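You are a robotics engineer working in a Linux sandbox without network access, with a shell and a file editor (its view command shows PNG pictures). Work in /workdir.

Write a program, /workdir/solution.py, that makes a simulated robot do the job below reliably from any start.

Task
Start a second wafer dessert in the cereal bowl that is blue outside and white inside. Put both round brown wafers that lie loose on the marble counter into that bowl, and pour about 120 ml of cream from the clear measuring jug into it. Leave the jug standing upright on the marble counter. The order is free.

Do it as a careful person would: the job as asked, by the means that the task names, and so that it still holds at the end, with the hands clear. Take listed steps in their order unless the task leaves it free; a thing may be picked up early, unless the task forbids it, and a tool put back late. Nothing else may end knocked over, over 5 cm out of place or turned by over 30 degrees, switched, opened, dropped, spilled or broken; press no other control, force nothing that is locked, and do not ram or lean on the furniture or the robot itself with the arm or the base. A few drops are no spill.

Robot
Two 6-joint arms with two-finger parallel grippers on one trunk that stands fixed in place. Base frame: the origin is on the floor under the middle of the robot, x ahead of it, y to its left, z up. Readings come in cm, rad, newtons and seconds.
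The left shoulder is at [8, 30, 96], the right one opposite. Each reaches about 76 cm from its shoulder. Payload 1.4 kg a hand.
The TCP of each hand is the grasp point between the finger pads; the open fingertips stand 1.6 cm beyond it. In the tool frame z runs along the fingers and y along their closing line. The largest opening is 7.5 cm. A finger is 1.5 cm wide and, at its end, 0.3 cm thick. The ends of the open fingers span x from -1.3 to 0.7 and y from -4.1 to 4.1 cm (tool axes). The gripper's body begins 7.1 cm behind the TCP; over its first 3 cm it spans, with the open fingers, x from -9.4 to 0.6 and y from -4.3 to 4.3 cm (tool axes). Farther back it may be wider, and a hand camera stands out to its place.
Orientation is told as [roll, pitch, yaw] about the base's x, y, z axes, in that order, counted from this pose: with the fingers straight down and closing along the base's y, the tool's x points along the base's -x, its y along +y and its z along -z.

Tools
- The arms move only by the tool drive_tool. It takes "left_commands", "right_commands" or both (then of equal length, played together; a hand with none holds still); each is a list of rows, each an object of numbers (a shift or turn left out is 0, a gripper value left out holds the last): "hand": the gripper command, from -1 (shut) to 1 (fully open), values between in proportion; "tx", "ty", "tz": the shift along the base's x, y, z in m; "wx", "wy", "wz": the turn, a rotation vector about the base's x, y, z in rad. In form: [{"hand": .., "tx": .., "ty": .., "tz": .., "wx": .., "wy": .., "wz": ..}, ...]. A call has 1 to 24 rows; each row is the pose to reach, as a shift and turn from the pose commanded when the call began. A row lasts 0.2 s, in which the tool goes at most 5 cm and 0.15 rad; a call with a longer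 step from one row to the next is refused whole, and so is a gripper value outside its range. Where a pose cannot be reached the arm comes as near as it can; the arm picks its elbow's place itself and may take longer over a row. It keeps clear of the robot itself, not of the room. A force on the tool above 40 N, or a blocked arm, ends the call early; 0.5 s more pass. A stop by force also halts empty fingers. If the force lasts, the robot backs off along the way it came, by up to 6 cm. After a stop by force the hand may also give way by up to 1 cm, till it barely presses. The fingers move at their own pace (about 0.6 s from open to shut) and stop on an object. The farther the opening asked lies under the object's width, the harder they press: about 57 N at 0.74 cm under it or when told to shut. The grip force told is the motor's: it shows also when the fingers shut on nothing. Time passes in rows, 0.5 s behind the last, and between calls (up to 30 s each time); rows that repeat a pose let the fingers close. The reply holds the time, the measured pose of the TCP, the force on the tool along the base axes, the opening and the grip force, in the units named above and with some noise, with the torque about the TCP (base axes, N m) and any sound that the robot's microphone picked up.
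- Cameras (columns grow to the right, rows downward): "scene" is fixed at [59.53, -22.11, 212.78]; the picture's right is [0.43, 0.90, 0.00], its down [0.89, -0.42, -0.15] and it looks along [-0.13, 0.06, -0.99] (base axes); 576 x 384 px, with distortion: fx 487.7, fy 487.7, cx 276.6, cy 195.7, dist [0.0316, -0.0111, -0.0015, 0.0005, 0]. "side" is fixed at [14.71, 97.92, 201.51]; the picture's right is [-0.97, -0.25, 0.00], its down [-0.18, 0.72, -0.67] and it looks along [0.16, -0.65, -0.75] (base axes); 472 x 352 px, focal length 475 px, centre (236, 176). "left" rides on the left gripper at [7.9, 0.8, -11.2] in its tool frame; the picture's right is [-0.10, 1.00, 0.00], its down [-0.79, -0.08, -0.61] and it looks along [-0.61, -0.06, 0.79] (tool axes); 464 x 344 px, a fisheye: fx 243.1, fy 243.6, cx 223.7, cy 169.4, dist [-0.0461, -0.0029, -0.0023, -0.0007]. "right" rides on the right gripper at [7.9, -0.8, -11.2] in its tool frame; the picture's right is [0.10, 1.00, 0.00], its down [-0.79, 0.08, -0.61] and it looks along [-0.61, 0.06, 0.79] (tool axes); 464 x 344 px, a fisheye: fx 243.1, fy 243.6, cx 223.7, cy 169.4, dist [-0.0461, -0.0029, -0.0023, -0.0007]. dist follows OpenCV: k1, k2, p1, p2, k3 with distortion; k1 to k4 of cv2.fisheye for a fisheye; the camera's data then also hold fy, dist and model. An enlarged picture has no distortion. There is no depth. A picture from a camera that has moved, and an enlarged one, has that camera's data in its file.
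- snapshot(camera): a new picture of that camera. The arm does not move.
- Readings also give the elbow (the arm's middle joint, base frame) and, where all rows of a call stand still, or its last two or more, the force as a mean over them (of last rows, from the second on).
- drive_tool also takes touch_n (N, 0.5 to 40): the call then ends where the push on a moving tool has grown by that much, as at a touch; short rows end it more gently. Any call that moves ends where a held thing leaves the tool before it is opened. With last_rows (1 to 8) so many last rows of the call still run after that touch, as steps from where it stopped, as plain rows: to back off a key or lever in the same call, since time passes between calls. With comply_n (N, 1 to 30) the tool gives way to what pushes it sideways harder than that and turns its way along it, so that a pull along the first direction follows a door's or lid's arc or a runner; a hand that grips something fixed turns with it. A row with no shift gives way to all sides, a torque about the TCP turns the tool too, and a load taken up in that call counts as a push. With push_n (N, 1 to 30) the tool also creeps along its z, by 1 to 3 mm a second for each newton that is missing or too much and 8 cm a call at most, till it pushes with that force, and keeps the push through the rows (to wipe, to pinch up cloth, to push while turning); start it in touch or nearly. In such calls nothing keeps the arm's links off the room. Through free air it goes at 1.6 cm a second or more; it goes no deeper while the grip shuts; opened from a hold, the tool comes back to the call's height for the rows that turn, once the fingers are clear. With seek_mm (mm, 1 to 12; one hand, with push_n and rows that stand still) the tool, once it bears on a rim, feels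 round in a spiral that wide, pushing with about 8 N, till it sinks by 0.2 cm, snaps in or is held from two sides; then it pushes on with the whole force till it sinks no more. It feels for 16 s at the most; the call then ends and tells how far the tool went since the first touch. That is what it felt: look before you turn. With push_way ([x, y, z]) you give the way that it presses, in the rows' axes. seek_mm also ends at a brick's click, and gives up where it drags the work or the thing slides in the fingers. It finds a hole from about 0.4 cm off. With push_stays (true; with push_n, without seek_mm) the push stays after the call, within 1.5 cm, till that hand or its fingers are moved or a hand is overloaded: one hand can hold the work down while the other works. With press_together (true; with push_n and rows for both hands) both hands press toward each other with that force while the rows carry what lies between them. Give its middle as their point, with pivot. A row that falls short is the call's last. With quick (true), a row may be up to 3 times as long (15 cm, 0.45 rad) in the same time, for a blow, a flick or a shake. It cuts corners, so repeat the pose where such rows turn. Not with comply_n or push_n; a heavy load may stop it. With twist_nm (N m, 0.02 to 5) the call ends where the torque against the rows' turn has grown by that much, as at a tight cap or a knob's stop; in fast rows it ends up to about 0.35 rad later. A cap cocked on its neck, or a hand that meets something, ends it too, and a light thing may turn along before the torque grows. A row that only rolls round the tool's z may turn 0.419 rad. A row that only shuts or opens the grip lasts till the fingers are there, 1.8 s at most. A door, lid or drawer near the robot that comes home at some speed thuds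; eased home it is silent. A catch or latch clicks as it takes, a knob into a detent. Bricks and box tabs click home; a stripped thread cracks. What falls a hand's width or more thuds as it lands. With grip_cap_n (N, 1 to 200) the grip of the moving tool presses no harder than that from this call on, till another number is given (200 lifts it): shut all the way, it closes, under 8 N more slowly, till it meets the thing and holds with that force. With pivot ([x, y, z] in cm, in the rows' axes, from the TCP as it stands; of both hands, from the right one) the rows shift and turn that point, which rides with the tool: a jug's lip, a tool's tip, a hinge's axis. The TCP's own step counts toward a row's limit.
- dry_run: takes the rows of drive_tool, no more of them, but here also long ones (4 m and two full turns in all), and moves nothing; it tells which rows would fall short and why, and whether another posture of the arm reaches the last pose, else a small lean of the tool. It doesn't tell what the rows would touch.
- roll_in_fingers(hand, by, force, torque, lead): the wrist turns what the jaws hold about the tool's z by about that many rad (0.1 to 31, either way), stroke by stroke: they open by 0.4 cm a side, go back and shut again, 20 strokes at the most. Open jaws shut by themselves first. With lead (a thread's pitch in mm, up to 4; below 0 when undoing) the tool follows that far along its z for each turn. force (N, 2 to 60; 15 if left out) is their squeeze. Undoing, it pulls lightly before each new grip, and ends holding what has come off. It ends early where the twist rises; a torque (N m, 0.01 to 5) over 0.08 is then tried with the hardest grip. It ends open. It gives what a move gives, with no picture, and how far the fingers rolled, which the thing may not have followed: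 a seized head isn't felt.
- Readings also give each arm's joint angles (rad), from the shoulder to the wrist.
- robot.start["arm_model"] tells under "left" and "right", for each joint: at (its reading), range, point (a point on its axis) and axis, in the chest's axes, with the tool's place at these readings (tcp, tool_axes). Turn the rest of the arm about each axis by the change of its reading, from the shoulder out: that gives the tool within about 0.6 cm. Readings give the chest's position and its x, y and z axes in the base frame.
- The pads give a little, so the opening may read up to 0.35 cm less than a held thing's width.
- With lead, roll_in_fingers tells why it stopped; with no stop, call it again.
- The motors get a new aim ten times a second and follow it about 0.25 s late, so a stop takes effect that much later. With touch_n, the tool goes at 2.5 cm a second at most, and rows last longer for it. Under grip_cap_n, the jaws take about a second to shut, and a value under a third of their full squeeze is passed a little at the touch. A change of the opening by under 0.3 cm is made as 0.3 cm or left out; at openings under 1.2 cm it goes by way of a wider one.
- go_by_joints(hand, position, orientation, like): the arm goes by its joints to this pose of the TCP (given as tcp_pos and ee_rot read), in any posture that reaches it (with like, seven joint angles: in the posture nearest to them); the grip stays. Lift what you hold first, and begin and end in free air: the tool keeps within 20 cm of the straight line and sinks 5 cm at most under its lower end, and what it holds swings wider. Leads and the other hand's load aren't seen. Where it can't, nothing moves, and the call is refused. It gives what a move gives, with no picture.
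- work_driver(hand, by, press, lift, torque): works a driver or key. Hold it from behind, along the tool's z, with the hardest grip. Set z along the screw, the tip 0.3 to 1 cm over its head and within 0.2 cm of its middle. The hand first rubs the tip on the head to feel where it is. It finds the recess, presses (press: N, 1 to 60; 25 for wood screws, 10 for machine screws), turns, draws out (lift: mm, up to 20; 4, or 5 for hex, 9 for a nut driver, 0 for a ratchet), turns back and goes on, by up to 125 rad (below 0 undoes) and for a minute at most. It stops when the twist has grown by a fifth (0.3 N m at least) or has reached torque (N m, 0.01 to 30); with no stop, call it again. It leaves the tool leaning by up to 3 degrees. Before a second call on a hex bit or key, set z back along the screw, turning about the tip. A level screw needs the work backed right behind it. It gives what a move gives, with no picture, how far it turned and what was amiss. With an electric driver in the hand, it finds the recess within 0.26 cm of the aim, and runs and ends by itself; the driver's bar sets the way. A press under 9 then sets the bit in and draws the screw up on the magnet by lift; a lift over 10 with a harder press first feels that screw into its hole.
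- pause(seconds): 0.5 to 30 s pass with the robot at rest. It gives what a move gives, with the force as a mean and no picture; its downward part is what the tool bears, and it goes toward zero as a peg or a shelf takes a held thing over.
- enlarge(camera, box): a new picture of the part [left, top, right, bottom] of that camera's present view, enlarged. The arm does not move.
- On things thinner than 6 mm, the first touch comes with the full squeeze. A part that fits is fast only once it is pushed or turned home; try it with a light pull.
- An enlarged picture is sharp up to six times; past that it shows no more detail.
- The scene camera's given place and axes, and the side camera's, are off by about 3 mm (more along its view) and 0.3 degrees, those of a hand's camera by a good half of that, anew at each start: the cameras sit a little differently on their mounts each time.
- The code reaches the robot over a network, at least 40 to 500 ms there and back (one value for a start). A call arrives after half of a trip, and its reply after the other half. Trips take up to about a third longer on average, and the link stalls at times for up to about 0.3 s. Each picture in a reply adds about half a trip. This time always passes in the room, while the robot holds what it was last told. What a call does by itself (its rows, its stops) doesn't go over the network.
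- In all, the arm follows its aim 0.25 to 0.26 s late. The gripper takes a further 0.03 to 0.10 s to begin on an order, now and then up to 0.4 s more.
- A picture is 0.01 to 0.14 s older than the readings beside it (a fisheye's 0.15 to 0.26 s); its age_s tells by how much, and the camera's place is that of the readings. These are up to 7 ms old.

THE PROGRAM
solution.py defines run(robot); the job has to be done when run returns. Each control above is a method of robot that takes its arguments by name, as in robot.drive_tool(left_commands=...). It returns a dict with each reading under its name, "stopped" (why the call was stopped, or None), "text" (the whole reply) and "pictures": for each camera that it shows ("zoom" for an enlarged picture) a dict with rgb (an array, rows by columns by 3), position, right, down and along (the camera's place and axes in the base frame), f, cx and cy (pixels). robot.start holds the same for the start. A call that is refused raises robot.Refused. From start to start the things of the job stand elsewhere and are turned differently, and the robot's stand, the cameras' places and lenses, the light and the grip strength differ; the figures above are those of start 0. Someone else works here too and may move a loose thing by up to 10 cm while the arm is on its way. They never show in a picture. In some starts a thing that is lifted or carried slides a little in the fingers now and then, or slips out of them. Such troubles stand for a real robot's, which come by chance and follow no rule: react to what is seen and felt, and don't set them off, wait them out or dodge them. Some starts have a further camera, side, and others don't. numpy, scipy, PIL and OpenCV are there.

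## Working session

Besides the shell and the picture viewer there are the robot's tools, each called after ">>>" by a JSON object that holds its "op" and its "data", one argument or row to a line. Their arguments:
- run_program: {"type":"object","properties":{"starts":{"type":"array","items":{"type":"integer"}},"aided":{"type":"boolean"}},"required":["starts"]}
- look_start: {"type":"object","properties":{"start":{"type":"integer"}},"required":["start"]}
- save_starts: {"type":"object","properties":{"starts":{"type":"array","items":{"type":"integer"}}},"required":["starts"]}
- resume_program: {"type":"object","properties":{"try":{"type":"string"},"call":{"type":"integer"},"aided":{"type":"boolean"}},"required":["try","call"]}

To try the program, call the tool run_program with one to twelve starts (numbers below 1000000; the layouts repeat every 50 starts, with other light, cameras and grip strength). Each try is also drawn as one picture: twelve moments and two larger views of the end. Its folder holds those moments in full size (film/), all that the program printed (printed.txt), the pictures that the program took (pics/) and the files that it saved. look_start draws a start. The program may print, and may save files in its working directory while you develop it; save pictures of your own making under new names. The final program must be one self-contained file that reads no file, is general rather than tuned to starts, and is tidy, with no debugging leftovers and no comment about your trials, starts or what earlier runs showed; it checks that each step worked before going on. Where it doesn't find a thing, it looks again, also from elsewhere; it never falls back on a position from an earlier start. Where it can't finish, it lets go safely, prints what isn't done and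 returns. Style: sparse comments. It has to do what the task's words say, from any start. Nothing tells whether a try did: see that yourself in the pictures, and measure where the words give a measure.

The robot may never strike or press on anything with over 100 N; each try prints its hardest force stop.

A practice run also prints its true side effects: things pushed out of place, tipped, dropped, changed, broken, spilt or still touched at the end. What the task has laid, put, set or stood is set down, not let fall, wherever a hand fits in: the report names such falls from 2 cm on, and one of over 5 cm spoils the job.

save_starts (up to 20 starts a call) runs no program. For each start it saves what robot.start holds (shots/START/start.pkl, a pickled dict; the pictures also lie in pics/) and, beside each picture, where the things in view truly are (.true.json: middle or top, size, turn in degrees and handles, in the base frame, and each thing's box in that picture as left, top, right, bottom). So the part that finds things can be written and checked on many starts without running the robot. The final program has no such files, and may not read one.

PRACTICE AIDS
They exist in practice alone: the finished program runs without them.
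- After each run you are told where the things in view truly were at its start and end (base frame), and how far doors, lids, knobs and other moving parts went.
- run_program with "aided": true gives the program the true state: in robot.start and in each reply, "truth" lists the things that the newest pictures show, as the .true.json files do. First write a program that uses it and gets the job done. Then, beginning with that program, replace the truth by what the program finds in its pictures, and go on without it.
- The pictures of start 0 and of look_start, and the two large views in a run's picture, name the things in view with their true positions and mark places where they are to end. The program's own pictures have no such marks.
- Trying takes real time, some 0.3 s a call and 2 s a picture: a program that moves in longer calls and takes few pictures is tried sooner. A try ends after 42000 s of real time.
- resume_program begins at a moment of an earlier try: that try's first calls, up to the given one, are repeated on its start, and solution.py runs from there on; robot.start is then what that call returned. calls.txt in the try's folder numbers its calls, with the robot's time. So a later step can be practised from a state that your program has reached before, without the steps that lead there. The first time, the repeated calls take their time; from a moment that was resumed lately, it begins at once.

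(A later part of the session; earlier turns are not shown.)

```bash
cd /workdir; for r in 027 028 029; do echo == $r; grep -v TRUE runs/${r}_start7/log.txt | cut -c1-200 | head -120; done; cat dev/x8.py dev/x9.py
```

```text
== 027
#4 t7 over [51.64 35.06 92.39] [-0.08 -0.08 -0.38 -0.01  0.   -0.  ] pos 0.40 rot 0.009 dq [-0.001, 0.003, 0.009, -0.007, -0.008, -0.003] [3.3 0.  2.5]
#5 t8 press [51.49 34.99 92.08] [-0.11 -0.03 -0.42 -0.01  0.01  0.  ] pos 0.43 rot 0.011 dq [-0.001, 0.008, 0.003, 0.0, -0.004, 0.001] [-0.1 -0.1  1.1]
#6 t8 press [51.49 34.97 92.07] [-0.29 -0.03 -0.76 -0.01  0.02  0.  ] pos 0.81 rot 0.023 dq [-0.001, 0.013, 0.006, 0.003, -0.003, 0.002] [4.8 0.6 4. ]
#7 t9 press [51.48 34.92 92.02] [-0.46  0.01 -1.06 -0.01  0.03  0.  ] pos 1.15 rot 0.033 dq [-0.003, 0.017, 0.01, 0.005, -0.005, 0.001] [-5.7 -0.9  0.4]
#8 t10 press [51.47 35.01 92.02] [-0.64 -0.1  -1.41 -0.01  0.04  0.  ] pos 1.55 rot 0.044 dq [-0.0, 0.023, 0.013, 0.007, -0.002, 0.002] [-3.6 -1.1  2.1]
#9 t11 press [51.48 34.98 92.02] [-0.83 -0.09 -1.75 -0.01  0.05  0.  ] pos 1.94 rot 0.055 dq [-0.001, 0.028, 0.017, 0.01, -0.001, 0.003] [2.  0.2 6. ]
#10 t12 press [51.48 34.99 91.98] [-1.01 -0.12 -2.06 -0.01  0.07  0.  ] pos 2.30 rot 0.067 dq [-0.001, 0.034, 0.019, 0.014, -0.002, 0.001] [-0.4  0.4  6.5]
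#11 t13 press [51.49 34.98 91.97] [-1.2  -0.13 -2.4  -0.01  0.08  0.  ] pos 2.69 rot 0.079 dq [-0.001, 0.04, 0.022, 0.017, -0.001, 0.003] [3.3 1.  8.4]
#12 t14 press [51.47 34.92 91.91] [-1.37 -0.09 -2.69 -0.01  0.08  0.  ] pos 3.02 rot 0.085 dq [-0.003, 0.042, 0.029, 0.014, -0.002, 0.001] [ 1.3 -1.   6.5]
#13 t15 press [51.47 35.03 91.89] [-1.55 -0.21 -3.02 -0.01  0.09  0.  ] pos 3.40 rot 0.094 dq [-0.001, 0.045, 0.037, 0.012, -0.003, 0.002] [ 0.5 -0.1  8.7]
#14 t16 press [51.47 35.01 91.82] [-1.73 -0.21 -3.3  -0.02  0.1   0.  ] pos 3.73 rot 0.104 dq [-0.001, 0.049, 0.041, 0.013, -0.003, 0.001] [-8.3 -1.5  7.1]
#15 t16 press [51.47 34.98 91.81] [-1.91 -0.2  -3.64 -0.02  0.11  0.  ] pos 4.11 rot 0.115 dq [-0.002, 0.056, 0.043, 0.016, -0.003, 0.001] [-4.5 -0.8  8.3]
#16 t17 press [51.47 35.   91.79] [-2.09 -0.24 -3.97 -0.02  0.13  0.  ] pos 4.49 rot 0.126 dq [-0.001, 0.062, 0.045, 0.019, -0.001, 0.002] [-4.1 -1.3 10.7]
#17 t18 press [51.48 34.99 91.78] [-2.29 -0.25 -4.3  -0.02  0.14  0.  ] pos 4.88 rot 0.137 dq [-0.001, 0.068, 0.049, 0.02, -0.001, 0.002] [ 0.9 -0.2 13.2]
#18 t19 press [51.48 35.03 91.77] [-2.47 -0.31 -4.64 -0.02  0.15  0.  ] pos 5.27 rot 0.147 dq [-0.001, 0.073, 0.054, 0.019, -0.003, 0.002] [-0.3  1.2 13.7]
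#19 t20 press [51.49 34.99 91.74] [-2.66 -0.28 -4.96 -0.02  0.16  0.  ] pos 5.64 rot 0.158 dq [-0.002, 0.08, 0.056, 0.023, -0.003, 0.002] [ 0.8  0.3 15.8]
#20 t21 press [51.47 35.03 91.68] [-2.82 -0.34 -5.25 -0.02  0.16  0.  ] pos 5.97 rot 0.166 dq [-0.0, 0.083, 0.062, 0.02, -0.001, 0.002] [-5.1 -1.  14.3]
#21 t22 press [51.48 35.04 91.65] [-3.01 -0.37 -5.57 -0.02  0.17  0.  ] pos 6.34 rot 0.175 dq [-0.0, 0.088, 0.067, 0.02, -0.001, 0.003] [-4.  -0.3 16.7]
#22 t23 press [51.46 35.02 91.62] [-3.17 -0.37 -5.89 -0.02  0.19  0.  ] pos 6.70 rot 0.187 dq [-0.001, 0.097, 0.066, 0.024, -0.001, 0.002] [-3.6 -0.4 17.6]
#23 t24 press [51.49 34.93 91.61] [-3.38 -0.3  -6.23 -0.02  0.2   0.  ] pos 7.09 rot 0.197 dq [-0.003, 0.103, 0.07, 0.024, -0.001, 0.001] [-4.  -0.4 18.9]
#24 t24 press [51.5  35.01 91.59] [-3.57 -0.39 -6.55 -0.02  0.21  0.  ] pos 7.47 rot 0.206 dq [-0.0, 0.107, 0.076, 0.023, 0.001, 0.003] [-1.  -0.9 20.2]
#25 t25 press [51.49 34.94 91.55] [-3.74 -0.34 -6.86 -0.02  0.22  0.  ] pos 7.82 rot 0.22 dq [-0.002, 0.118, 0.071, 0.031, 0.001, 0.001] [-1.2  0.1 21.7]
#26 t26 press [51.41 35.01 91.45] [-3.84 -0.43 -7.11 -0.03  0.23  0.  ] pos 8.09 rot 0.227 dq [-0.0, 0.125, 0.071, 0.031, 0.002, 0.003] [-0.7  0.1 23.5]
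#27 t27 press [51.48 34.99 91.48] [-4.09 -0.43 -7.49 -0.03  0.23  0.  ] pos 8.54 rot 0.236 dq [-0.001, 0.128, 0.082, 0.026, 0.001, 0.002] [-5.3 -1.1 22.5]
#28 t28 press [51.34 34.99 91.31] [-4.13 -0.45 -7.67 -0.03  0.24  0.  ] pos 8.72 rot 0.241 dq [-0.001, 0.135, 0.079, 0.027, 0.001, 0.003] [-3.  -0.3 24.2]
#29 t29 press [51.35 34.95 91.25] [-4.32 -0.42 -7.96 -0.03  0.25  0.  ] pos 9.06 rot 0.252 dq [-0.002, 0.143, 0.079, 0.03, 0.0, 0.002] [-4.2 -0.8 25.4]
#30 t30 press [51.34 34.93 90.99] [-4.49 -0.42 -8.05 -0.03  0.25  0.  ] pos 9.22 rot 0.255 dq [-0.002, 0.142, 0.085, 0.028, 0.002, 0.002] [-4.  -0.1 25.7]
#31 t31 press [51.32 34.93 90.79] [-4.65 -0.44 -8.19 -0.03  0.26  0.  ] pos 9.43 rot 0.261 dq [-0.002, 0.146, 0.086, 0.029, 0.001, 0.002] [-4.3  0.2 25.5]
#32 t32 press [51.32 34.98 90.76] [-4.83 -0.51 -8.51 -0.03  0.27  0.  ] pos 9.80 rot 0.27 dq [-0.001, 0.152, 0.091, 0.027, 0.002, 0.003] [-1.   0.  28.1]
#33 t32 press [51.32 35.01 90.73] [-5.   -0.55 -8.83 -0.03  0.28  0.  ] pos 10.17 rot 0.277 dq [-0.0, 0.156, 0.098, 0.023, 0.002, 0.002] [-3.8  0.1 29.1]
#34 t33 press [51.32 35.05 90.68] [-5.18 -0.61 -9.13 -0.03  0.29  0.  ] pos 10.52 rot 0.287 dq [0.001, 0.164, 0.098, 0.025, 0.002, 0.003] [-5.7 -1.1 29. ]
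#35 t34 press [51.32 34.99 90.66] [-5.36 -0.57 -9.46 -0.03  0.29  0.  ] pos 10.89 rot 0.296 dq [-0.001, 0.172, 0.1, 0.024, 0.001, 0.001] [-5.8  0.3 30.1]
#36 t36 TEXT 1 stopped stops so far: 1 | stopped in row 1 (left hand): the arm was blocked (hand on something outside); the commanded pose is now the measured one
#36 t36 STOP the move stopped in row 1 (left hand): the arm was blocked (hand on something outside)
#40 t44 over [50.92 -2.11 92.9 ] [ 0.41 -0.32  0.79 -0.02 -0.02  0.  ] pos 0.94 rot 0.027 dq [-0.001, -0.003, -0.011, -0.012, -0.005, 0.008] [-4.1  2.2  0.4]
#41 t45 press [50.9  -2.13 92.85] [ 0.29 -0.21  0.49 -0.02 -0.01  0.  ] pos 0.60 rot 0.018 dq [-0.002, 0.0, -0.01, -0.005, -0.006, 0.007] [-5.5  4.5  1.3]
#42 t46 press [50.86 -2.15 92.8 ] [ 0.19 -0.09  0.19 -0.01 -0.    0.  ] pos 0.28 rot 0.012 dq [-0.003, 0.002, -0.006, -0.004, -0.007, 0.006] [-4.6  2.   2.9]
#43 t47 press [50.92 -2.05 92.78] [-0.   -0.09 -0.14 -0.    0.   -0.  ] pos 0.17 rot 0.006 dq [-0.001, 0.004, -0.001, -0.002, -0.006, 0.0] [-9.3  6.7  2. ]
#44 t48 press [50.86 -2.2  92.77] [-0.08  0.16 -0.48  0.    0.01 -0.  ] pos 0.51 rot 0.012 dq [-0.003, 0.006, 0.004, 0.002, -0.006, 0.0] [-3.   2.3  4. ]
#45 t48 press [50.89 -2.16 92.76] [-0.25  0.22 -0.82  0.01  0.02 -0.  ] pos 0.88 rot 0.023 dq [-0.003, 0.009, 0.006, 0.007, -0.006, 0.0] [-0.1  0.4  5. ]
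#46 t49 press [50.87 -2.18 92.75] [-0.36  0.34 -1.16  0.02  0.03 -0.  ] pos 1.26 rot 0.033 dq [-0.003, 0.013, 0.007, 0.012, -0.006, -0.0] [ 1.3 -0.9  6. ]
#47 t50 press [50.83 -2.22 92.72] [-0.46  0.47 -1.48  0.02  0.04 -0.  ] pos 1.62 rot 0.042 dq [-0.005, 0.016, 0.011, 0.015, -0.009, -0.001] [-4.7  4.2  4.7]
#48 t51 press [50.9  -2.14 92.75] [-0.67  0.49 -1.86  0.03  0.05 -0.  ] pos 2.03 rot 0.054 dq [-0.002, 0.021, 0.012, 0.022, -0.006, -0.0] [ 2.  -1.3  7. ]
#49 t52 press [50.86 -2.17 92.7 ] [-0.76  0.62 -2.15  0.03  0.05 -0.  ] pos 2.37 rot 0.063 dq [-0.003, 0.024, 0.014, 0.025, -0.007, -0.001] [-3.6  2.3  6.6]
#50 t53 press [50.89 -2.08 92.64] [-0.93  0.63 -2.44  0.04  0.06 -0.  ] pos 2.69 rot 0.07 dq [-0.001, 0.026, 0.018, 0.026, -0.004, -0.002] [-9.   6.4  5.4]
#51 t54 press [50.84 -2.2  92.63] [-1.02  0.85 -2.78  0.04  0.07 -0.  ] pos 3.08 rot 0.081 dq [-0.004, 0.03, 0.021, 0.031, -0.007, -0.001] [-4.1  3.4  7.5]
#52 t55 press [50.85 -2.19 92.61] [-1.16  0.94 -3.11  0.05  0.08 -0.  ] pos 3.45 rot 0.092 dq [-0.003, 0.034, 0.022, 0.036, -0.004, -0.001] [-0.5  0.5  8.4]
#53 t56 press [50.82 -2.22 92.58] [-1.27  1.07 -3.43  0.06  0.09 -0.  ] pos 3.81 rot 0.103 dq [-0.005, 0.038, 0.023, 0.042, -0.007, -0.002] [-2.7  2.6 10.1]
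#54 t57 press [50.87 -2.16 92.58] [-1.46  1.11 -3.78  0.06  0.09 -0.  ] pos 4.20 rot 0.113 dq [-0.003, 0.042, 0.025, 0.046, -0.004, -0.001] [-0.5 -0.7 11.3]
#55 t58 press [50.86 -2.17 92.53] [-1.59  1.22 -4.08  0.07  0.1   0.  ] pos 4.54 rot 0.122 dq [-0.003, 0.046, 0.028, 0.049, -0.003, -0.0] [-3.3  2.9 11. ]
#56 t58 press [50.87 -2.15 92.51] [-1.73  1.3  -4.41  0.07  0.11 -0.  ] pos 4.91 rot 0.132 dq [-0.003, 0.05, 0.028, 0.054, -0.004, -0.002] [-3.8  2.5 11.9]
#57 t60 press [50.86 -2.18 92.5 ] [-1.86  1.43 -4.75  0.08  0.11  0.  ] pos 5.29 rot 0.138 dq [-0.003, 0.052, 0.037, 0.049, -0.003, -0.0] [-9.   5.6 11.7]
#58 t60 press [50.86 -2.18 92.49] [-2.    1.53 -5.09  0.08  0.12  0.  ] pos 5.67 rot 0.149 dq [-0.003, 0.057, 0.038, 0.054, -0.001, -0.001] [-4.4  3.1 12.6]
#59 t61 press [50.83 -2.22 92.47] [-2.11  1.67 -5.41  0.09  0.13  0.  ] pos 6.04 rot 0.155 dq [-0.004, 0.06, 0.045, 0.051, -0.002, -0.001] [-4.6  2.7 13. ]
#60 t62 press [50.87 -2.17 92.42] [-2.29  1.72 -5.71  0.09  0.14  0.  ] pos 6.39 rot 0.165 dq [-0.002, 0.064, 0.046, 0.055, -0.0, -0.001] [-4.8  4.3 14. ]
#61 t63 press [50.83 -2.22 92.39] [-2.38  1.87 -6.03  0.1   0.14 -0.  ] pos 6.75 rot 0.174 dq [-0.004, 0.068, 0.049, 0.057, -0.004, -0.004] [-7.8  5.3 12.7]
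#62 t64 press [50.79 -2.25 92.36] [-2.48  2.   -6.35  0.1   0.15  0.  ] pos 7.10 rot 0.18 dq [-0.005, 0.071, 0.054, 0.055, -0.002, -0.003] [-8.8  6.  14.2]
#63 t65 press [50.82 -2.23 92.36] [-2.65  2.08 -6.7   0.11  0.16  0.  ] pos 7.50 rot 0.191 dq [-0.004, 0.076, 0.055, 0.059, -0.001, -0.002] [-5.6  3.4 15.8]
#64 t66 press [50.87 -2.16 92.32] [-2.84  2.11 -7.01  0.12  0.17  0.  ] pos 7.85 rot 0.202 dq [-0.002, 0.082, 0.053, 0.067, 0.0, -0.002] [-5.2  5.1 16.3]
#65 t67 press [50.78 -2.32 92.27] [-2.89  2.37 -7.31  0.12  0.17  0.  ] pos 8.21 rot 0.205 dq [-0.006, 0.082, 0.066, 0.057, -0.001, -0.003] [-10.3   6.8  16.9]
#66 t68 press [50.86 -2.2  92.26] [-3.11  2.35 -7.65  0.13  0.18  0.  ] pos 8.58 rot 0.218 dq [-0.003, 0.09, 0.062, 0.066, 0.0, -0.004] [-8.5  5.2 18.1]
#67 t68 press [50.9  -2.15 92.23] [-3.29  2.4  -7.97  0.13  0.18  0.  ] pos 8.94 rot 0.226 dq [-0.001, 0.094, 0.065, 0.068, 0.001, -0.003] [-9.   6.4 18.2]
#68 t69 press [50.87 -2.2  92.21] [-3.4   2.55 -8.29  0.13  0.19  0.  ] pos 9.32 rot 0.234 dq [-0.003, 0.098, 0.069, 0.067, 0.001, -0.004] [-10.2   6.1  20.1]
#69 t70 press [50.84 -2.23 92.19] [-3.51  2.68 -8.62  0.14  0.2   0.  ] pos 9.69 rot 0.245 dq [-0.003, 0.105, 0.068, 0.072, 0.003, -0.004] [-8.6  5.5 20.5]
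#70 t71 press [50.87 -2.21 92.16] [-3.68  2.76 -8.94  0.14  0.2   0.  ] pos 10.05 rot 0.25 dq [-0.003, 0.107, 0.076, 0.068, 0.001, -0.003] [-7.5  5.5 21.7]
#71 t72 press [50.84 -2.27 92.11] [-3.78  2.92 -9.24  0.15  0.21  0.  ] pos 10.41 rot 0.261 dq [-0.003, 0.113, 0.075, 0.073, 0.004, -0.002] [-8.6  5.7 22.4]
#72 t73 press [50.77 -2.31 91.88] [-3.85  3.06 -9.36  0.16  0.22  0.  ] pos 10.58 rot 0.268 dq [-0.006, 0.116, 0.073, 0.079, 0.001, -0.005] [-10.9   7.4  22.3]
#73 t74 press [50.83 -2.25 91.96] [-4.06  3.11 -9.79  0.16  0.23  0.  ] pos 11.04 rot 0.277 dq [-0.004, 0.123, 0.076, 0.078, 0.002, -0.005] [-7.9  5.8 24. ]
#74 t75 press [50.83 -2.22 91.58] [-4.2   3.18 -9.76  0.16  0.23  0.  ] pos 11.09 rot 0.28 dq [-0.003, 0.122, 0.078, 0.081, 0.004, -0.005] [-10.    6.   23.4]
#75 t76 press [50.8  -2.28 91.51] [ -4.31   3.34 -10.04   0.17   0.23   0.  ] pos 11.42 rot 0.286 dq [-0.004, 0.124, 0.084, 0.077, 0.004, -0.005] [-9.9  7.1 24.7]
#76 t76 press [50.83 -2.25 91.49] [ -4.48   3.42 -10.37   0.17   0.24   0.  ] pos 11.80 rot 0.29 dq [-0.003, 0.127, 0.093, 0.071, 0.004, -0.006] [-10.3   7.4  24.1]
#77 t77 press [50.74 -2.36 91.44] [ -4.53   3.63 -10.66   0.17   0.24   0.  ] pos 12.14 rot 0.299 dq [-0.007, 0.133, 0.093, 0.073, 0.002, -0.006] [-11.6   8.2  26.3]
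#78 t78 press [50.8  -2.32 91.44] [ -4.74   3.7  -11.01   0.18   0.25   0.  ] pos 12.54 rot 0.306 dq [-0.005, 0.137, 0.1, 0.069, 0.005, -0.005] [-10.9   8.2  27.2]
#79 t80 TEXT 1 stopped stops so far: 2 | stopped in row 1 (left hand): the arm was blocked (hand on something outside); the commanded pose is now the measured one
#79 t80 STOP the move stopped in row 1 (left hand): the arm was blocked (hand on something outside)
#82 t87 over [60.41 35.21 92.81] [ 0.56 -0.26  0.97  0.01 -0.03  0.  ] pos 1.15 rot 0.033 dq [0.009, -0.009, -0.007, -0.017, 0.011, 0.008] [-4.3  0.2  2.3]
#83 t88 press [60.43 35.18 92.65] [ 0.37 -0.24  0.78  0.   -0.02  0.  ] pos 0.90 rot 0.023 dq [0.007, -0.009, -0.005, -0.01, 0.006, 0.004] [-8.1 -0.7 -0.9]
#84 t89 press [60.42 35.2  92.46] [ 0.21 -0.28  0.63  0.   -0.02 -0.  ] pos 0.72 rot 0.016 dq [0.006, -0.01, -0.001, -0.006, 0.003, 0.004] [0.9 1.1 3.4]
#85 t90 press [60.41 35.21 92.44] [ 0.05 -0.3   0.3   0.   -0.01  0.  ] pos 0.43 rot 0.006 dq [0.007, -0.006, 0.001, -0.001, 0.006, 0.005] [-2.1 -0.2  1.5]
#86 t91 press [60.41 35.2  92.42] [-0.13 -0.31 -0.03 -0.    0.01 -0.  ] pos 0.34 rot 0.005 dq [0.006, -0.003, 0.003, 0.005, 0.004, 0.004] [1.7 1.3 2.3]
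#87 t92 press [60.39 35.16 92.41] [-0.28 -0.28 -0.37 -0.    0.01 -0.  ] pos 0.54 rot 0.015 dq [0.005, 0.001, 0.005, 0.008, 0.003, 0.004] [-0.8  0.6  3.1]
#88 t92 press [60.4  35.16 92.4 ] [-0.46 -0.3  -0.71 -0.    0.03 -0.  ] pos 0.90 rot 0.026 dq [0.005, 0.005, 0.008, 0.013, 0.002, 0.004] [2.6 0.7 6.6]
#89 t94 press [60.4  35.22 92.32] [-0.64 -0.37 -0.98 -0.    0.03  0.  ] pos 1.23 rot 0.034 dq [0.007, 0.006, 0.012, 0.016, 0.006, 0.005] [-8.  -0.9  1.6]
#90 t94 press [60.41 35.18 92.33] [-0.82 -0.35 -1.34 -0.01  0.04 -0.  ] pos 1.61 rot 0.045 dq [0.005, 0.01, 0.015, 0.02, 0.003, 0.004] [-3.8  0.2  4.7]
#91 t95 press [60.41 35.19 92.31] [-1.   -0.38 -1.67 -0.01  0.06  0.  ] pos 1.98 rot 0.056 dq [0.005, 0.014, 0.016, 0.026, 0.002, 0.005] [-4.9  0.6  4.7]
#92 t96 press [60.41 35.18 92.28] [-1.17 -0.38 -1.98 -0.01  0.07 -0.  ] pos 2.34 rot 0.067 dq [0.005, 0.018, 0.018, 0.031, 0.003, 0.004] [-2.2 -0.2  5.2]
#93 t97 press [60.39 35.18 92.26] [-1.32 -0.4  -2.31 -0.01  0.08 -0.  ] pos 2.70 rot 0.076 dq [0.005, 0.021, 0.021, 0.033, 0.002, 0.004] [-3.  -0.1  6.7]
#94 t98 press [60.39 35.18 92.25] [-1.5  -0.41 -2.65 -0.01  0.09 -0.  ] pos 3.07 rot 0.087 dq [0.005, 0.026, 0.023, 0.038, 0.002, 0.005] [-2.3  1.   6.8]
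#95 t99 press [60.39 35.21 92.2 ] [-1.67 -0.46 -2.95 -0.01  0.1  -0.  ] pos 3.42 rot 0.096 dq [0.006, 0.029, 0.025, 0.042, 0.003, 0.005] [-8.9 -0.7  6.8]
#96 t100 press [60.4  35.2  92.21] [-1.86 -0.46 -3.31 -0.01  0.1  -0.  ] pos 3.82 rot 0.105 dq [0.005, 0.032, 0.031, 0.042, 0.001, 0.004] [-2.1  1.   9.1]
#97 t101 press [60.4  35.24 92.19] [-2.03 -0.52 -3.64 -0.01  0.12 -0.  ] pos 4.20 rot 0.116 dq [0.006, 0.037, 0.032, 0.047, 0.002, 0.005] [-0.4  0.1 10.7]
#98 t102 press [60.4  35.21 92.15] [-2.21 -0.51 -3.95 -0.02  0.13  0.  ] pos 4.55 rot 0.127 dq [0.005, 0.041, 0.032, 0.053, 0.004, 0.006] [-2.4 -0.1 10.7]
#99 t102 press [60.42 35.21 92.1 ] [-2.4  -0.52 -4.25 -0.01  0.13  0.  ] pos 4.91 rot 0.128 dq [0.005, 0.039, 0.049, 0.04, 0.004, 0.005] [-8.  -0.3  9.6]
#100 t103 press [60.42 35.22 92.07] [-2.58 -0.55 -4.57 -0.02  0.14  0.  ] pos 5.27 rot 0.139 dq [0.006, 0.044, 0.049, 0.046, 0.004, 0.006] [-6.9 -0.4 11.4]
#101 t104 press [60.43 35.22 92.07] [-2.76 -0.56 -4.91 -0.02  0.15  0.  ] pos 5.67 rot 0.15 dq [0.005, 0.049, 0.051, 0.05, 0.002, 0.005] [-2.  -0.1 13.3]
#102 t105 press [60.43 35.19 92.05] [-2.94 -0.55 -5.24 -0.02  0.16  0.  ] pos 6.04 rot 0.159 dq [0.004, 0.053, 0.054, 0.051, 0.001, 0.005] [-4.3  0.6 13.7]
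#103 t106 press [60.43 35.2  92.02] [-3.11 -0.57 -5.56 -0.02  0.17  0.  ] pos 6.40 rot 0.17 dq [0.004, 0.058, 0.054, 0.057, 0.002, 0.005] [-3.5  0.4 14.4]
#104 t107 press [60.39 35.2  91.98] [-3.25 -0.59 -5.87 -0.02  0.17  0.  ] pos 6.74 rot 0.175 dq [0.005, 0.062, 0.06, 0.053, 0.004, 0.006] [-10.4  -0.4  14. ]
< truncated lines 100-125 >
...11 103.91] [ 0.61 -0.58  5.91 -0.1  -0.17 -0.01] dq [0.002, -0.046, -0.032, -0.093, -0.003, -0.035] q [0.665, 0.844, 0.838, 0.34, 0.864, -0.239]
#6 t192 j2 -1 [ 49.91 -17.15 104.04] [ 0.43 -0.49  6.15 -0.1  -0.17 -0.02] dq [0.003, -0.052, -0.033, -0.084, -0.004, -0.037] q [0.665, 0.843, 0.84, 0.33, 0.865, -0.237]
#7 t193 j2 -1 [ 49.82 -17.11 104.26] [ 0.46 -0.48  6.31 -0.1  -0.17 -0.01] dq [0.003, -0.054, -0.031, -0.09, -0.003, -0.035] q [0.665, 0.84, 0.838, 0.336, 0.864, -0.239]
#8 t194 j2 -1 [ 49.81 -17.1  104.46] [ 0.4  -0.43  6.48 -0.11 -0.17 -0.02] dq [0.002, -0.056, -0.033, -0.088, -0.005, -0.035] q [0.666, 0.835, 0.84, 0.334, 0.866, -0.239]
#9 t195 TEXT 1 stopped stops so far: 1 | stopped in row 1 (left hand): the arm was blocked; the commanded pose is now the measured one
== 029
#0 t184 start [ 50.25 -17.67  99.6 ] [-0.21 -0.13 -1.    0.02  0.04  0.01] dq [0.005, 0.017, -0.011, 0.022, 0.01, 0.019] q [0.668, 0.852, 1.017, 0.12, 0.861, -0.249]
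#1 t187 lifted [ 49.97 -17.27 104.76] [ 0.69 -0.62  3.56 -0.07 -0.13 -0.01] dq [0.003, -0.019, -0.023, -0.078, -0.0, -0.035] q [0.665, 0.841, 0.829, 0.324, 0.861, -0.239]
#2 t188 j4 -1 [ 49.94 -17.25 104.61] [ 0.77 -0.68  3.82 -0.07 -0.13 -0.01] dq [0.003, -0.019, -0.028, -0.083, -0.001, -0.035] q [0.665, 0.84, 0.834, 0.323, 0.862, -0.239]
#3 t189 j4 -1 [ 49.91 -17.2  104.27] [ 0.84 -0.76  4.27 -0.08 -0.15 -0.01] dq [0.003, -0.022, -0.029, -0.094, 0.002, -0.035] q [0.664, 0.844, 0.835, 0.328, 0.859, -0.24]
#4 t190 j4 -1 [ 49.94 -17.22 104.31] [ 0.86 -0.78  4.34 -0.09 -0.15 -0.01] dq [0.003, -0.022, -0.027, -0.1, -0.001, -0.035] q [0.665, 0.844, 0.833, 0.328, 0.862, -0.239]
#5 t191 j4 -1 [ 50.15 -17.28 104.31] [ 0.7  -0.76  4.46 -0.09 -0.15 -0.01] dq [0.004, -0.033, -0.01, -0.109, 0.001, -0.034] q [0.663, 0.855, 0.817, 0.331, 0.86, -0.24]
#6 t192 j4 -1 [ 50.2  -17.47 103.9 ] [ 0.69 -0.6   4.98 -0.09 -0.15 -0.01] dq [0.002, -0.032, -0.033, -0.085, -0.002, -0.036] q [0.665, 0.854, 0.839, 0.301, 0.863, -0.238]
#7 t193 j4 -1 [ 50.32 -17.46 104.13] [ 0.62 -0.65  4.86 -0.09 -0.15 -0.01] dq [0.004, -0.035, -0.023, -0.093, 0.0, -0.035] q [0.664, 0.856, 0.83, 0.303, 0.861, -0.239]
#8 t194 j4 -1 [ 50.32 -17.42 103.96] [ 0.66 -0.72  5.15 -0.09 -0.16 -0.01] dq [0.004, -0.036, -0.025, -0.101, 0.0, -0.034] q [0.663, 0.858, 0.831, 0.305, 0.861, -0.24]
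#9 t195 j4 -1 [ 50.31 -17.53 104.25] [ 0.72 -0.65  4.97 -0.09 -0.16 -0.01] dq [0.003, -0.036, -0.018, -0.105, 0.002, -0.034] q [0.665, 0.858, 0.825, 0.303, 0.859, -0.24]
#10 t196 j4 -1 [ 50.36 -17.49 104.23] [ 0.71 -0.72  5.11 -0.1  -0.16 -0.01] dq [0.004, -0.036, -0.02, -0.109, 0.001, -0.035] q [0.664, 0.857, 0.827, 0.302, 0.86, -0.24]
#11 t197 j4 -1 [ 50.36 -17.54 104.27] [ 0.75 -0.71  5.18 -0.1  -0.17 -0.01] dq [0.003, -0.036, -0.02, -0.113, 0.0, -0.034] q [0.665, 0.857, 0.827, 0.299, 0.861, -0.24]
#12 t198 j4 -1 [ 50.38 -17.49 104.27] [ 0.78 -0.79  5.3  -0.1  -0.17 -0.01] dq [0.004, -0.033, -0.025, -0.116, -0.001, -0.035] q [0.664, 0.855, 0.831, 0.296, 0.862, -0.239]
#13 t199 j4 -1 [ 50.5  -17.68 104.82] [ 0.7  -0.64  4.86 -0.09 -0.16 -0.01] dq [0.002, -0.033, -0.016, -0.11, -0.001, -0.035] q [0.665, 0.855, 0.823, 0.284, 0.863, -0.239]
#14 t200 j4 -1 [ 50.6  -17.66 104.81] [ 0.64 -0.69  4.99 -0.1  -0.16 -0.01] dq [0.004, -0.035, -0.016, -0.113, -0.001, -0.035] q [0.664, 0.857, 0.822, 0.281, 0.862, -0.239]
#15 t201 j4 -1 [ 50.62 -17.81 104.38] [ 0.66 -0.57  5.53 -0.1  -0.16 -0.01] dq [0.002, -0.036, -0.033, -0.097, -0.001, -0.033] q [0.666, 0.858, 0.839, 0.259, 0.862, -0.241]
#16 t202 j4 +1 [ 50.62 -17.79 104.43] [ 0.62 -0.56  5.37 -0.09 -0.16 -0.01] dq [0.002, -0.034, -0.035, -0.09, -0.003, -0.034] q [0.666, 0.856, 0.841, 0.258, 0.864, -0.24]
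#17 t202 j4 +1 [ 50.56 -17.62 104.3 ] [ 0.64 -0.7   5.38 -0.1  -0.16 -0.01] dq [0.004, -0.035, -0.03, -0.102, -0.001, -0.033] q [0.664, 0.857, 0.836, 0.276, 0.862, -0.241]
#18 t203 j4 +1 [ 50.59 -17.63 104.33] [ 0.57 -0.65  5.24 -0.09 -0.16 -0.01] dq [0.004, -0.036, -0.027, -0.096, -0.001, -0.034] q [0.664, 0.858, 0.833, 0.276, 0.862, -0.241]
#19 t204 j4 +1 [ 50.39 -17.6  104.16] [ 0.72 -0.65  5.29 -0.1  -0.16 -0.01] dq [0.003, -0.034, -0.031, -0.099, -0.0, -0.033] q [0.665, 0.856, 0.837, 0.285, 0.861, -0.241]
#20 t205 j4 +1 [ 50.42 -17.6  104.16] [ 0.65 -0.61  5.18 -0.09 -0.16 -0.01] dq [0.003, -0.035, -0.031, -0.091, 0.0, -0.033] q [0.665, 0.856, 0.837, 0.284, 0.861, -0.241]
#21 t206 j4 +1 [ 50.4  -17.57 104.05] [ 0.63 -0.61  5.17 -0.09 -0.15 -0.01] dq [0.003, -0.038, -0.025, -0.094, 0.001, -0.032] q [0.664, 0.859, 0.832, 0.292, 0.86, -0.242]
#22 t207 j4 +1 [ 50.38 -17.55 104.03] [ 0.6  -0.59  5.08 -0.09 -0.15 -0.01] dq [0.003, -0.037, -0.026, -0.091, -0.0, -0.033] q [0.665, 0.859, 0.832, 0.295, 0.862, -0.241]
#23 t208 j4 +1 [ 50.26 -17.5  103.84] [ 0.68 -0.61  5.15 -0.09 -0.15 -0.01] dq [0.003, -0.035, -0.031, -0.088, 0.001, -0.034] q [0.665, 0.857, 0.837, 0.298, 0.86, -0.24]
#24 t209 j4 +1 [ 50.27 -17.47 103.96] [ 0.62 -0.6   4.92 -0.09 -0.15 -0.01] dq [0.003, -0.035, -0.027, -0.087, 0.0, -0.034] q [0.665, 0.857, 0.834, 0.303, 0.861, -0.24]
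#25 t210 j4 +1 [ 50.21 -17.44 103.76] [ 0.64 -0.6   5.01 -0.09 -0.15 -0.01] dq [0.003, -0.035, -0.029, -0.085, -0.001, -0.034] q [0.665, 0.857, 0.836, 0.307, 0.862, -0.24]
#26 t210 j4 +1 [ 50.17 -17.4  103.66] [ 0.63 -0.6   4.99 -0.09 -0.15 -0.01] dq [0.003, -0.036, -0.029, -0.084, -0.0, -0.033] q [0.665, 0.858, 0.835, 0.312, 0.861, -0.241]
#27 t211 j4 +1 [ 50.17 -17.39 103.66] [ 0.58 -0.57  4.88 -0.08 -0.14 -0.01] dq [0.004, -0.037, -0.027, -0.08, 0.002, -0.033] q [0.664, 0.859, 0.833, 0.314, 0.859, -0.241]
#28 t212 j4 +1 [ 49.92 -17.2  103.25] [ 0.79 -0.73  5.18 -0.09 -0.16 -0.01] dq [0.003, -0.035, -0.031, -0.094, 0.002, -0.033] q [0.664, 0.857, 0.838, 0.334, 0.859, -0.241]
#29 t213 j4 +1 [ 49.97 -17.19 103.35] [ 0.69 -0.7   4.97 -0.09 -0.15 -0.01] dq [0.004, -0.034, -0.032, -0.085, -0.0, -0.034] q [0.664, 0.855, 0.838, 0.331, 0.861, -0.24]
#30 t214 j4 +1 [ 49.87 -17.16 103.18] [ 0.74 -0.69  5.03 -0.09 -0.15 -0.01] dq [0.003, -0.035, -0.031, -0.088, 0.0, -0.033] q [0.665, 0.857, 0.837, 0.34, 0.861, -0.241]
#31 t215 j4 +1 [ 49.88 -17.19 103.08] [ 0.68 -0.62  5.02 -0.09 -0.15 -0.01] dq [0.003, -0.038, -0.028, -0.084, -0.0, -0.033] q [0.665, 0.86, 0.834, 0.342, 0.862, -0.241]
#32 t216 j4 +1 [ 49.74 -17.18 102.94] [ 0.77 -0.59  5.05 -0.09 -0.15 -0.01] dq [0.002, -0.038, -0.03, -0.083, 0.002, -0.033] q [0.666, 0.859, 0.836, 0.347, 0.859, -0.242]
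#33 t217 j4 +1 [ 49.74 -17.03 102.8 ] [ 0.72 -0.7   5.08 -0.09 -0.15 -0.01] dq [0.004, -0.035, -0.037, -0.078, 0.002, -0.034] q [0.664, 0.856, 0.844, 0.348, 0.859, -0.24]
#34 t218 j4 +1 [ 49.65 -17.01 102.72] [ 0.76 -0.68  5.05 -0.09 -0.15 -0.01] dq [0.003, -0.036, -0.033, -0.082, -0.0, -0.034] q [0.665, 0.858, 0.839, 0.359, 0.861, -0.24]
#35 t218 j4 +1 [ 49.63 -16.88 102.82] [ 0.73 -0.77  4.84 -0.09 -0.15 -0.01] dq [0.004, -0.035, -0.028, -0.088, 0.001, -0.033] q [0.663, 0.857, 0.834, 0.37, 0.86, -0.241]
#36 t219 j3 -1 [ 49.64 -16.89 102.83] [ 0.75 -0.79  5.09 -0.09 -0.16 -0.01] dq [0.004, -0.036, -0.032, -0.089, 0.001, -0.034] q [0.663, 0.858, 0.832, 0.371, 0.86, -0.24]
#37 t220 j3 -1 [ 49.56 -16.95 102.82] [ 0.86 -0.75  5.35 -0.1  -0.16 -0.01] dq [0.003, -0.036, -0.039, -0.088, 0.002, -0.033] q [0.665, 0.857, 0.833, 0.371, 0.86, -0.241]
#38 t221 j3 -1 [ 49.7  -16.95 103.6 ] [ 0.74 -0.77  4.83 -0.09 -0.15 -0.01] dq [0.005, -0.034, -0.026, -0.094, 0.003, -0.033] q [0.663, 0.856, 0.814, 0.376, 0.859, -0.241]
#39 t222 j3 -1 [ 49.79 -17.08 103.79] [ 0.68 -0.66  4.9  -0.09 -0.15 -0.01] dq [0.003, -0.034, -0.032, -0.083, 0.001, -0.034] q [0.664, 0.856, 0.814, 0.365, 0.86, -0.24]
#40 t223 j3 -1 [ 49.77 -17.1  103.75] [ 0.72 -0.66  5.2  -0.09 -0.16 -0.01] dq [0.003, -0.037, -0.031, -0.089, 0.002, -0.033] q [0.664, 0.859, 0.808, 0.371, 0.859, -0.241]
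#41 t224 j3 -1 [ 49.8  -17.1  103.93] [ 0.71 -0.68  5.28 -0.09 -0.16 -0.01] dq [0.003, -0.036, -0.034, -0.089, 0.002, -0.033] q [0.664, 0.858, 0.804, 0.371, 0.86, -0.241]
#42 t225 j3 -1 [ 49.79 -17.1  103.94] [ 0.75 -0.69  5.53 -0.1  -0.16 -0.01] dq [0.003, -0.036, -0.041, -0.089, 0.001, -0.033] q [0.664, 0.858, 0.805, 0.371, 0.86, -0.241]
#43 t226 j3 -1 [ 49.82 -17.12 104.38] [ 0.74 -0.69  5.35 -0.1  -0.16 -0.01] dq [0.003, -0.034, -0.037, -0.093, 0.001, -0.03] q [0.665, 0.856, 0.795, 0.375, 0.86, -0.244]
#44 t226 j3 -1 [ 49.86 -17.16 105.31] [ 0.72 -0.67  4.68 -0.09 -0.15 -0.01] dq [0.003, -0.031, -0.022, -0.101, -0.0, -0.032] q [0.665, 0.853, 0.774, 0.383, 0.861, -0.242]
#45 t228 j3 -1 [ 49.96 -17.2  105.48] [ 0.63 -0.64  4.77 -0.09 -0.15 -0.01] dq [0.004, -0.036, -0.016, -0.102, 0.003, -0.032] q [0.664, 0.858, 0.763, 0.384, 0.858, -0.242]
#46 t228 j3 -1 [ 50.03 -17.29 105.52] [ 0.58 -0.56  4.99 -0.09 -0.15 -0.01] dq [0.003, -0.035, -0.027, -0.092, -0.001, -0.033] q [0.665, 0.857, 0.767, 0.374, 0.862, -0.241]
#47 t229 j3 -1 [ 50.08 -17.21 105.49] [ 0.55 -0.66  5.28 -0.09 -0.16 -0.01] dq [0.004, -0.033, -0.039, -0.088, -0.001, -0.034] q [0.664, 0.854, 0.773, 0.37, 0.862, -0.24]
#48 t230 j3 +1 [ 50.03 -17.26 105.41] [ 0.58 -0.59  5.1  -0.09 -0.15 -0.01] dq [0.003, -0.033, -0.036, -0.085, -0.0, -0.034] q [0.664, 0.854, 0.776, 0.367, 0.861, -0.24]
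#49 t231 j3 +1 [ 49.96 -17.26 105.3 ] [ 0.63 -0.58  4.95 -0.09 -0.15 -0.01] dq [0.003, -0.037, -0.021, -0.098, 0.001, -0.031] q [0.665, 0.859, 0.767, 0.38, 0.86, -0.243]
#50 t232 j3 +1 [ 49.96 -17.26 105.09] [ 0.62 -0.57  4.9  -0.09 -0.15 -0.01] dq [0.003, -0.036, -0.024, -0.092, -0.0, -0.032] q [0.665, 0.858, 0.776, 0.374, 0.861, -0.242]
#51 t233 j3 +1 [ 49.94 -17.27 105.07] [ 0.62 -0.54  4.66 -0.09 -0.15 -0.01] dq [0.002, -0.037, -0.016, -0.094, 0.0, -0.031] q [0.665, 0.859, 0.774, 0.376, 0.861, -0.243]
#52 t234 j3 +1 [ 49.92 -17.18 104.46] [ 0.62 -0.61  5.01 -0.09 -0.15 -0.01] dq [0.003, -0.036, -0.028, -0.088, -0.001, -0.033] q [0.665, 0.858, 0.792, 0.37, 0.862, -0.241]
#53 t235 j3 +1 [ 49.86 -17.1  104.53] [ 0.65 -0.68  4.68 -0.09 -0.15 -0.01] dq [0.004, -0.036, -0.017, -0.098, 0.002, -0.033] q [0.664, 0.858, 0.787, 0.38, 0.859, -0.241]
#54 t236 j3 +1 [ 49.8  -17.15 103.94] [ 0.69 -0.61  5.01 -0.09 -0.15 -0.01] dq [0.003, -0.037, -0.027, -0.088, 0.001, -0.033] q [0.665, 0.859, 0.803, 0.37, 0.86, -0.241]
#55 t236 j3 +1 [ 49.79 -17.07 103.54] [ 0.68 -0.67  5.15 -0.09 -0.15 -0.01] dq [0.003, -0.038, -0.03, -0.088, -0.0, -0.033] q [0.664, 0.86, 0.812, 0.37, 0.861, -0.241]
#56 t237 j3 +1 [ 49.8  -17.05 103.14] [ 0.64 -0.67  5.29 -0.09 -0.15 -0.01] dq [0.004, -0.041, -0.031, -0.084, 0.001, -0.033] q [0.664, 0.862, 0.819, 0.366, 0.861, -0.241]
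#57 t238 j3 +1 [ 49.71 -17.01 103.02] [ 0.71 -0.69  5.15 -0.09 -0.15 -0.01] dq [0.004, -0.041, -0.025, -0.091, 0.002, -0.03] q [0.664, 0.863, 0.819, 0.373, 0.859, -0.245]
#58 t239 j3 +1 [ 49.65 -16.8  102.7 ] [ 0.74 -0.88  5.22 -0.1  -0.16 -0.01] dq [0.005, -0.036, -0.032, -0.094, -0.0, -0.031] q [0.662, 0.858, 0.832, 0.376, 0.861, -0.243]
#59 t240 j3 +1 [ 49.62 -16.93 102.55] [ 0.74 -0.72  5.11 -0.09 -0.15 -0.01] dq [0.003, -0.04, -0.025, -0.091, 0.0, -0.032] q [0.664, 0.862, 0.831, 0.373, 0.861, -0.242]
#60 t241 j3 +1 [ 49.42 -16.85 101.61] [ 0.91 -0.78  5.79 -0.1  -0.16 -0.01] dq [0.003, -0.039, -0.047, -0.082, 0.002, -0.031] q [0.665, 0.861, 0.859, 0.364, 0.859, -0.243]
#61 t242 j3 +1 [ 49.37 -16.9  101.64] [ 0.93 -0.7   5.5  -0.1  -0.16 -0.01] dq [0.001, -0.039, -0.041, -0.082, 0.001, -0.032] q [0.666, 0.861, 0.859, 0.364, 0.86, -0.242]
#62 t243 j2 -1 [ 49.45 -16.83 101.82] [ 0.79 -0.73  5.69 -0.1  -0.16 -0.01] dq [0.003, -0.043, -0.039, -0.082, 0.0, -0.031] q [0.665, 0.858, 0.858, 0.364, 0.861, -0.243]
#63 t244 j2 -1 [ 49.43 -16.88 101.98] [ 0.76 -0.64  5.91 -0.1  -0.16 -0.01] dq [0.003, -0.05, -0.032, -0.086, 0.003, -0.033] q [0.665, 0.86, 0.85, 0.368, 0.858, -0.242]
#64 t244 j2 -1 [ 49.44 -16.88 102.11] [ 0.69 -0.59  6.15 -0.1  -0.17 -0.01] dq [0.003, -0.055, -0.031, -0.086, 0.002, -0.033] q [0.665, 0.858, 0.849, 0.368, 0.859, -0.241]
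#65 t246 TEXT 1 stopped stops so far: 1 | stopped in row 1 (left hand): the arm was blocked; the commanded pose is now the measured one
def run(robot):
    rig = Rig(robot); arm = rig.arms["left"]
    def show(tag):
        q = arm.chain.solve([arm.aimed])[0][0]; q0 = arm.chain.solve([arm.pose])[0][0]
        l = arm.lead
        note(tag, arm.pose.p, l, "pos", norm(l[:3]), "rot", repr(round(float(norm(l[3:])), 3)), "dq", np.round(q - q0, 3).tolist().__repr__(), arm.read("ft_force"))
    arm.glide(arm.pose.moved([-3, 0, 0]), arm.pose.moved([-3, 0, 14]), step=3)
    for place, az, pitch in (((52, 35), 0, 22), ((52, -3), -40, 48), ((62, 35), 0, 45)):
        hand = pinch(np.array([*place, COUNTER]), rad(az), rad(pitch))
        arm.travel(above(hand, 8), np.zeros((0, 3)), 0)
        arm.settle(above(hand, 1), 0.5)
        show("over")
        try:
            for k in range(40):
                # keep the tip where it is by pressing in the way that the arm gives
                q = arm.joints
                p, R, places, axes = arm.chain.forward(q[None])
                J = np.cross(axes[0], p[0] - places[0])
                K = np.array([1, 1, 1, 5.0, 5.0, 5.0])
                dq = -K * J[:, 2]
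                dq *= 0.35 / abs(J[:, 2] @ dq)
                a, b = arm.chain.poses(np.array([q, q + dq]))
                arm.command([arm.aimed.plus(a.way_to(b))] * 1)
                show("press")
        except Trouble as t:
            note("STOP", str(t))
        arm.aimed = arm.pose
        arm.command(line(arm.aimed, above(hand, 10), 2.0))
def run(robot):
    rig = bare(robot, 7); arm = rig.arms["left"]
    arm.aimed = arm.pose.moved([-0.21, -0.13, -1.0], [0.018, 0.037, 0.01])
    def exact(pose, q):
        q = q.copy()
        for _ in range(8):
            p, R, places, axes = arm.chain.forward(q[None])
            J = np.concatenate([np.cross(axes[0], p[0] - places[0]), axes[0]], -1).T
            q += np.linalg.solve(J, Pose(p[0], R[0]).way_to(pose))
        return q
    def show(tag):
        q = exact(arm.aimed, arm.joints); q0 = exact(arm.pose, arm.joints)
        note(tag, arm.pose.p, arm.lead, "dq", np.round(q - q0, 3).tolist().__repr__(), "q", np.round(q0, 3).tolist().__repr__())
    qc = exact(arm.aimed, arm.joints); q0 = exact(arm.pose, arm.joints)
    def to(*qs):
        nonlocal qc
        poses = []
        for q in qs:
            n = max(1, int(np.abs(q - qc).max() / 0.02))
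            poses += arm.chain.poses(np.linspace(qc, q, n + 1)[1:]); qc = q
        arm.command(poses)
    show("start")
    goal = exact(arm.pose.moved(4.5 * UP), q0)
    up = np.array([0, -0.056, -0.035, -0.1, 0, -0.03]); mid = np.array([0, -0.04, -0.015, -0.06, 0, -0.025])
    to(goal + up, goal + up, goal + up, goal + mid); show("lifted")
    for j, seq in ((3, [-1] * 14 + [1] * 20), (2, [-1] * 12 + [1] * 14), (1, [-1] * 12)):
        for s in seq:
            to(qc + np.eye(6)[j] * 0.006 * s); show(f"j{j+1} {s:+d}")
```

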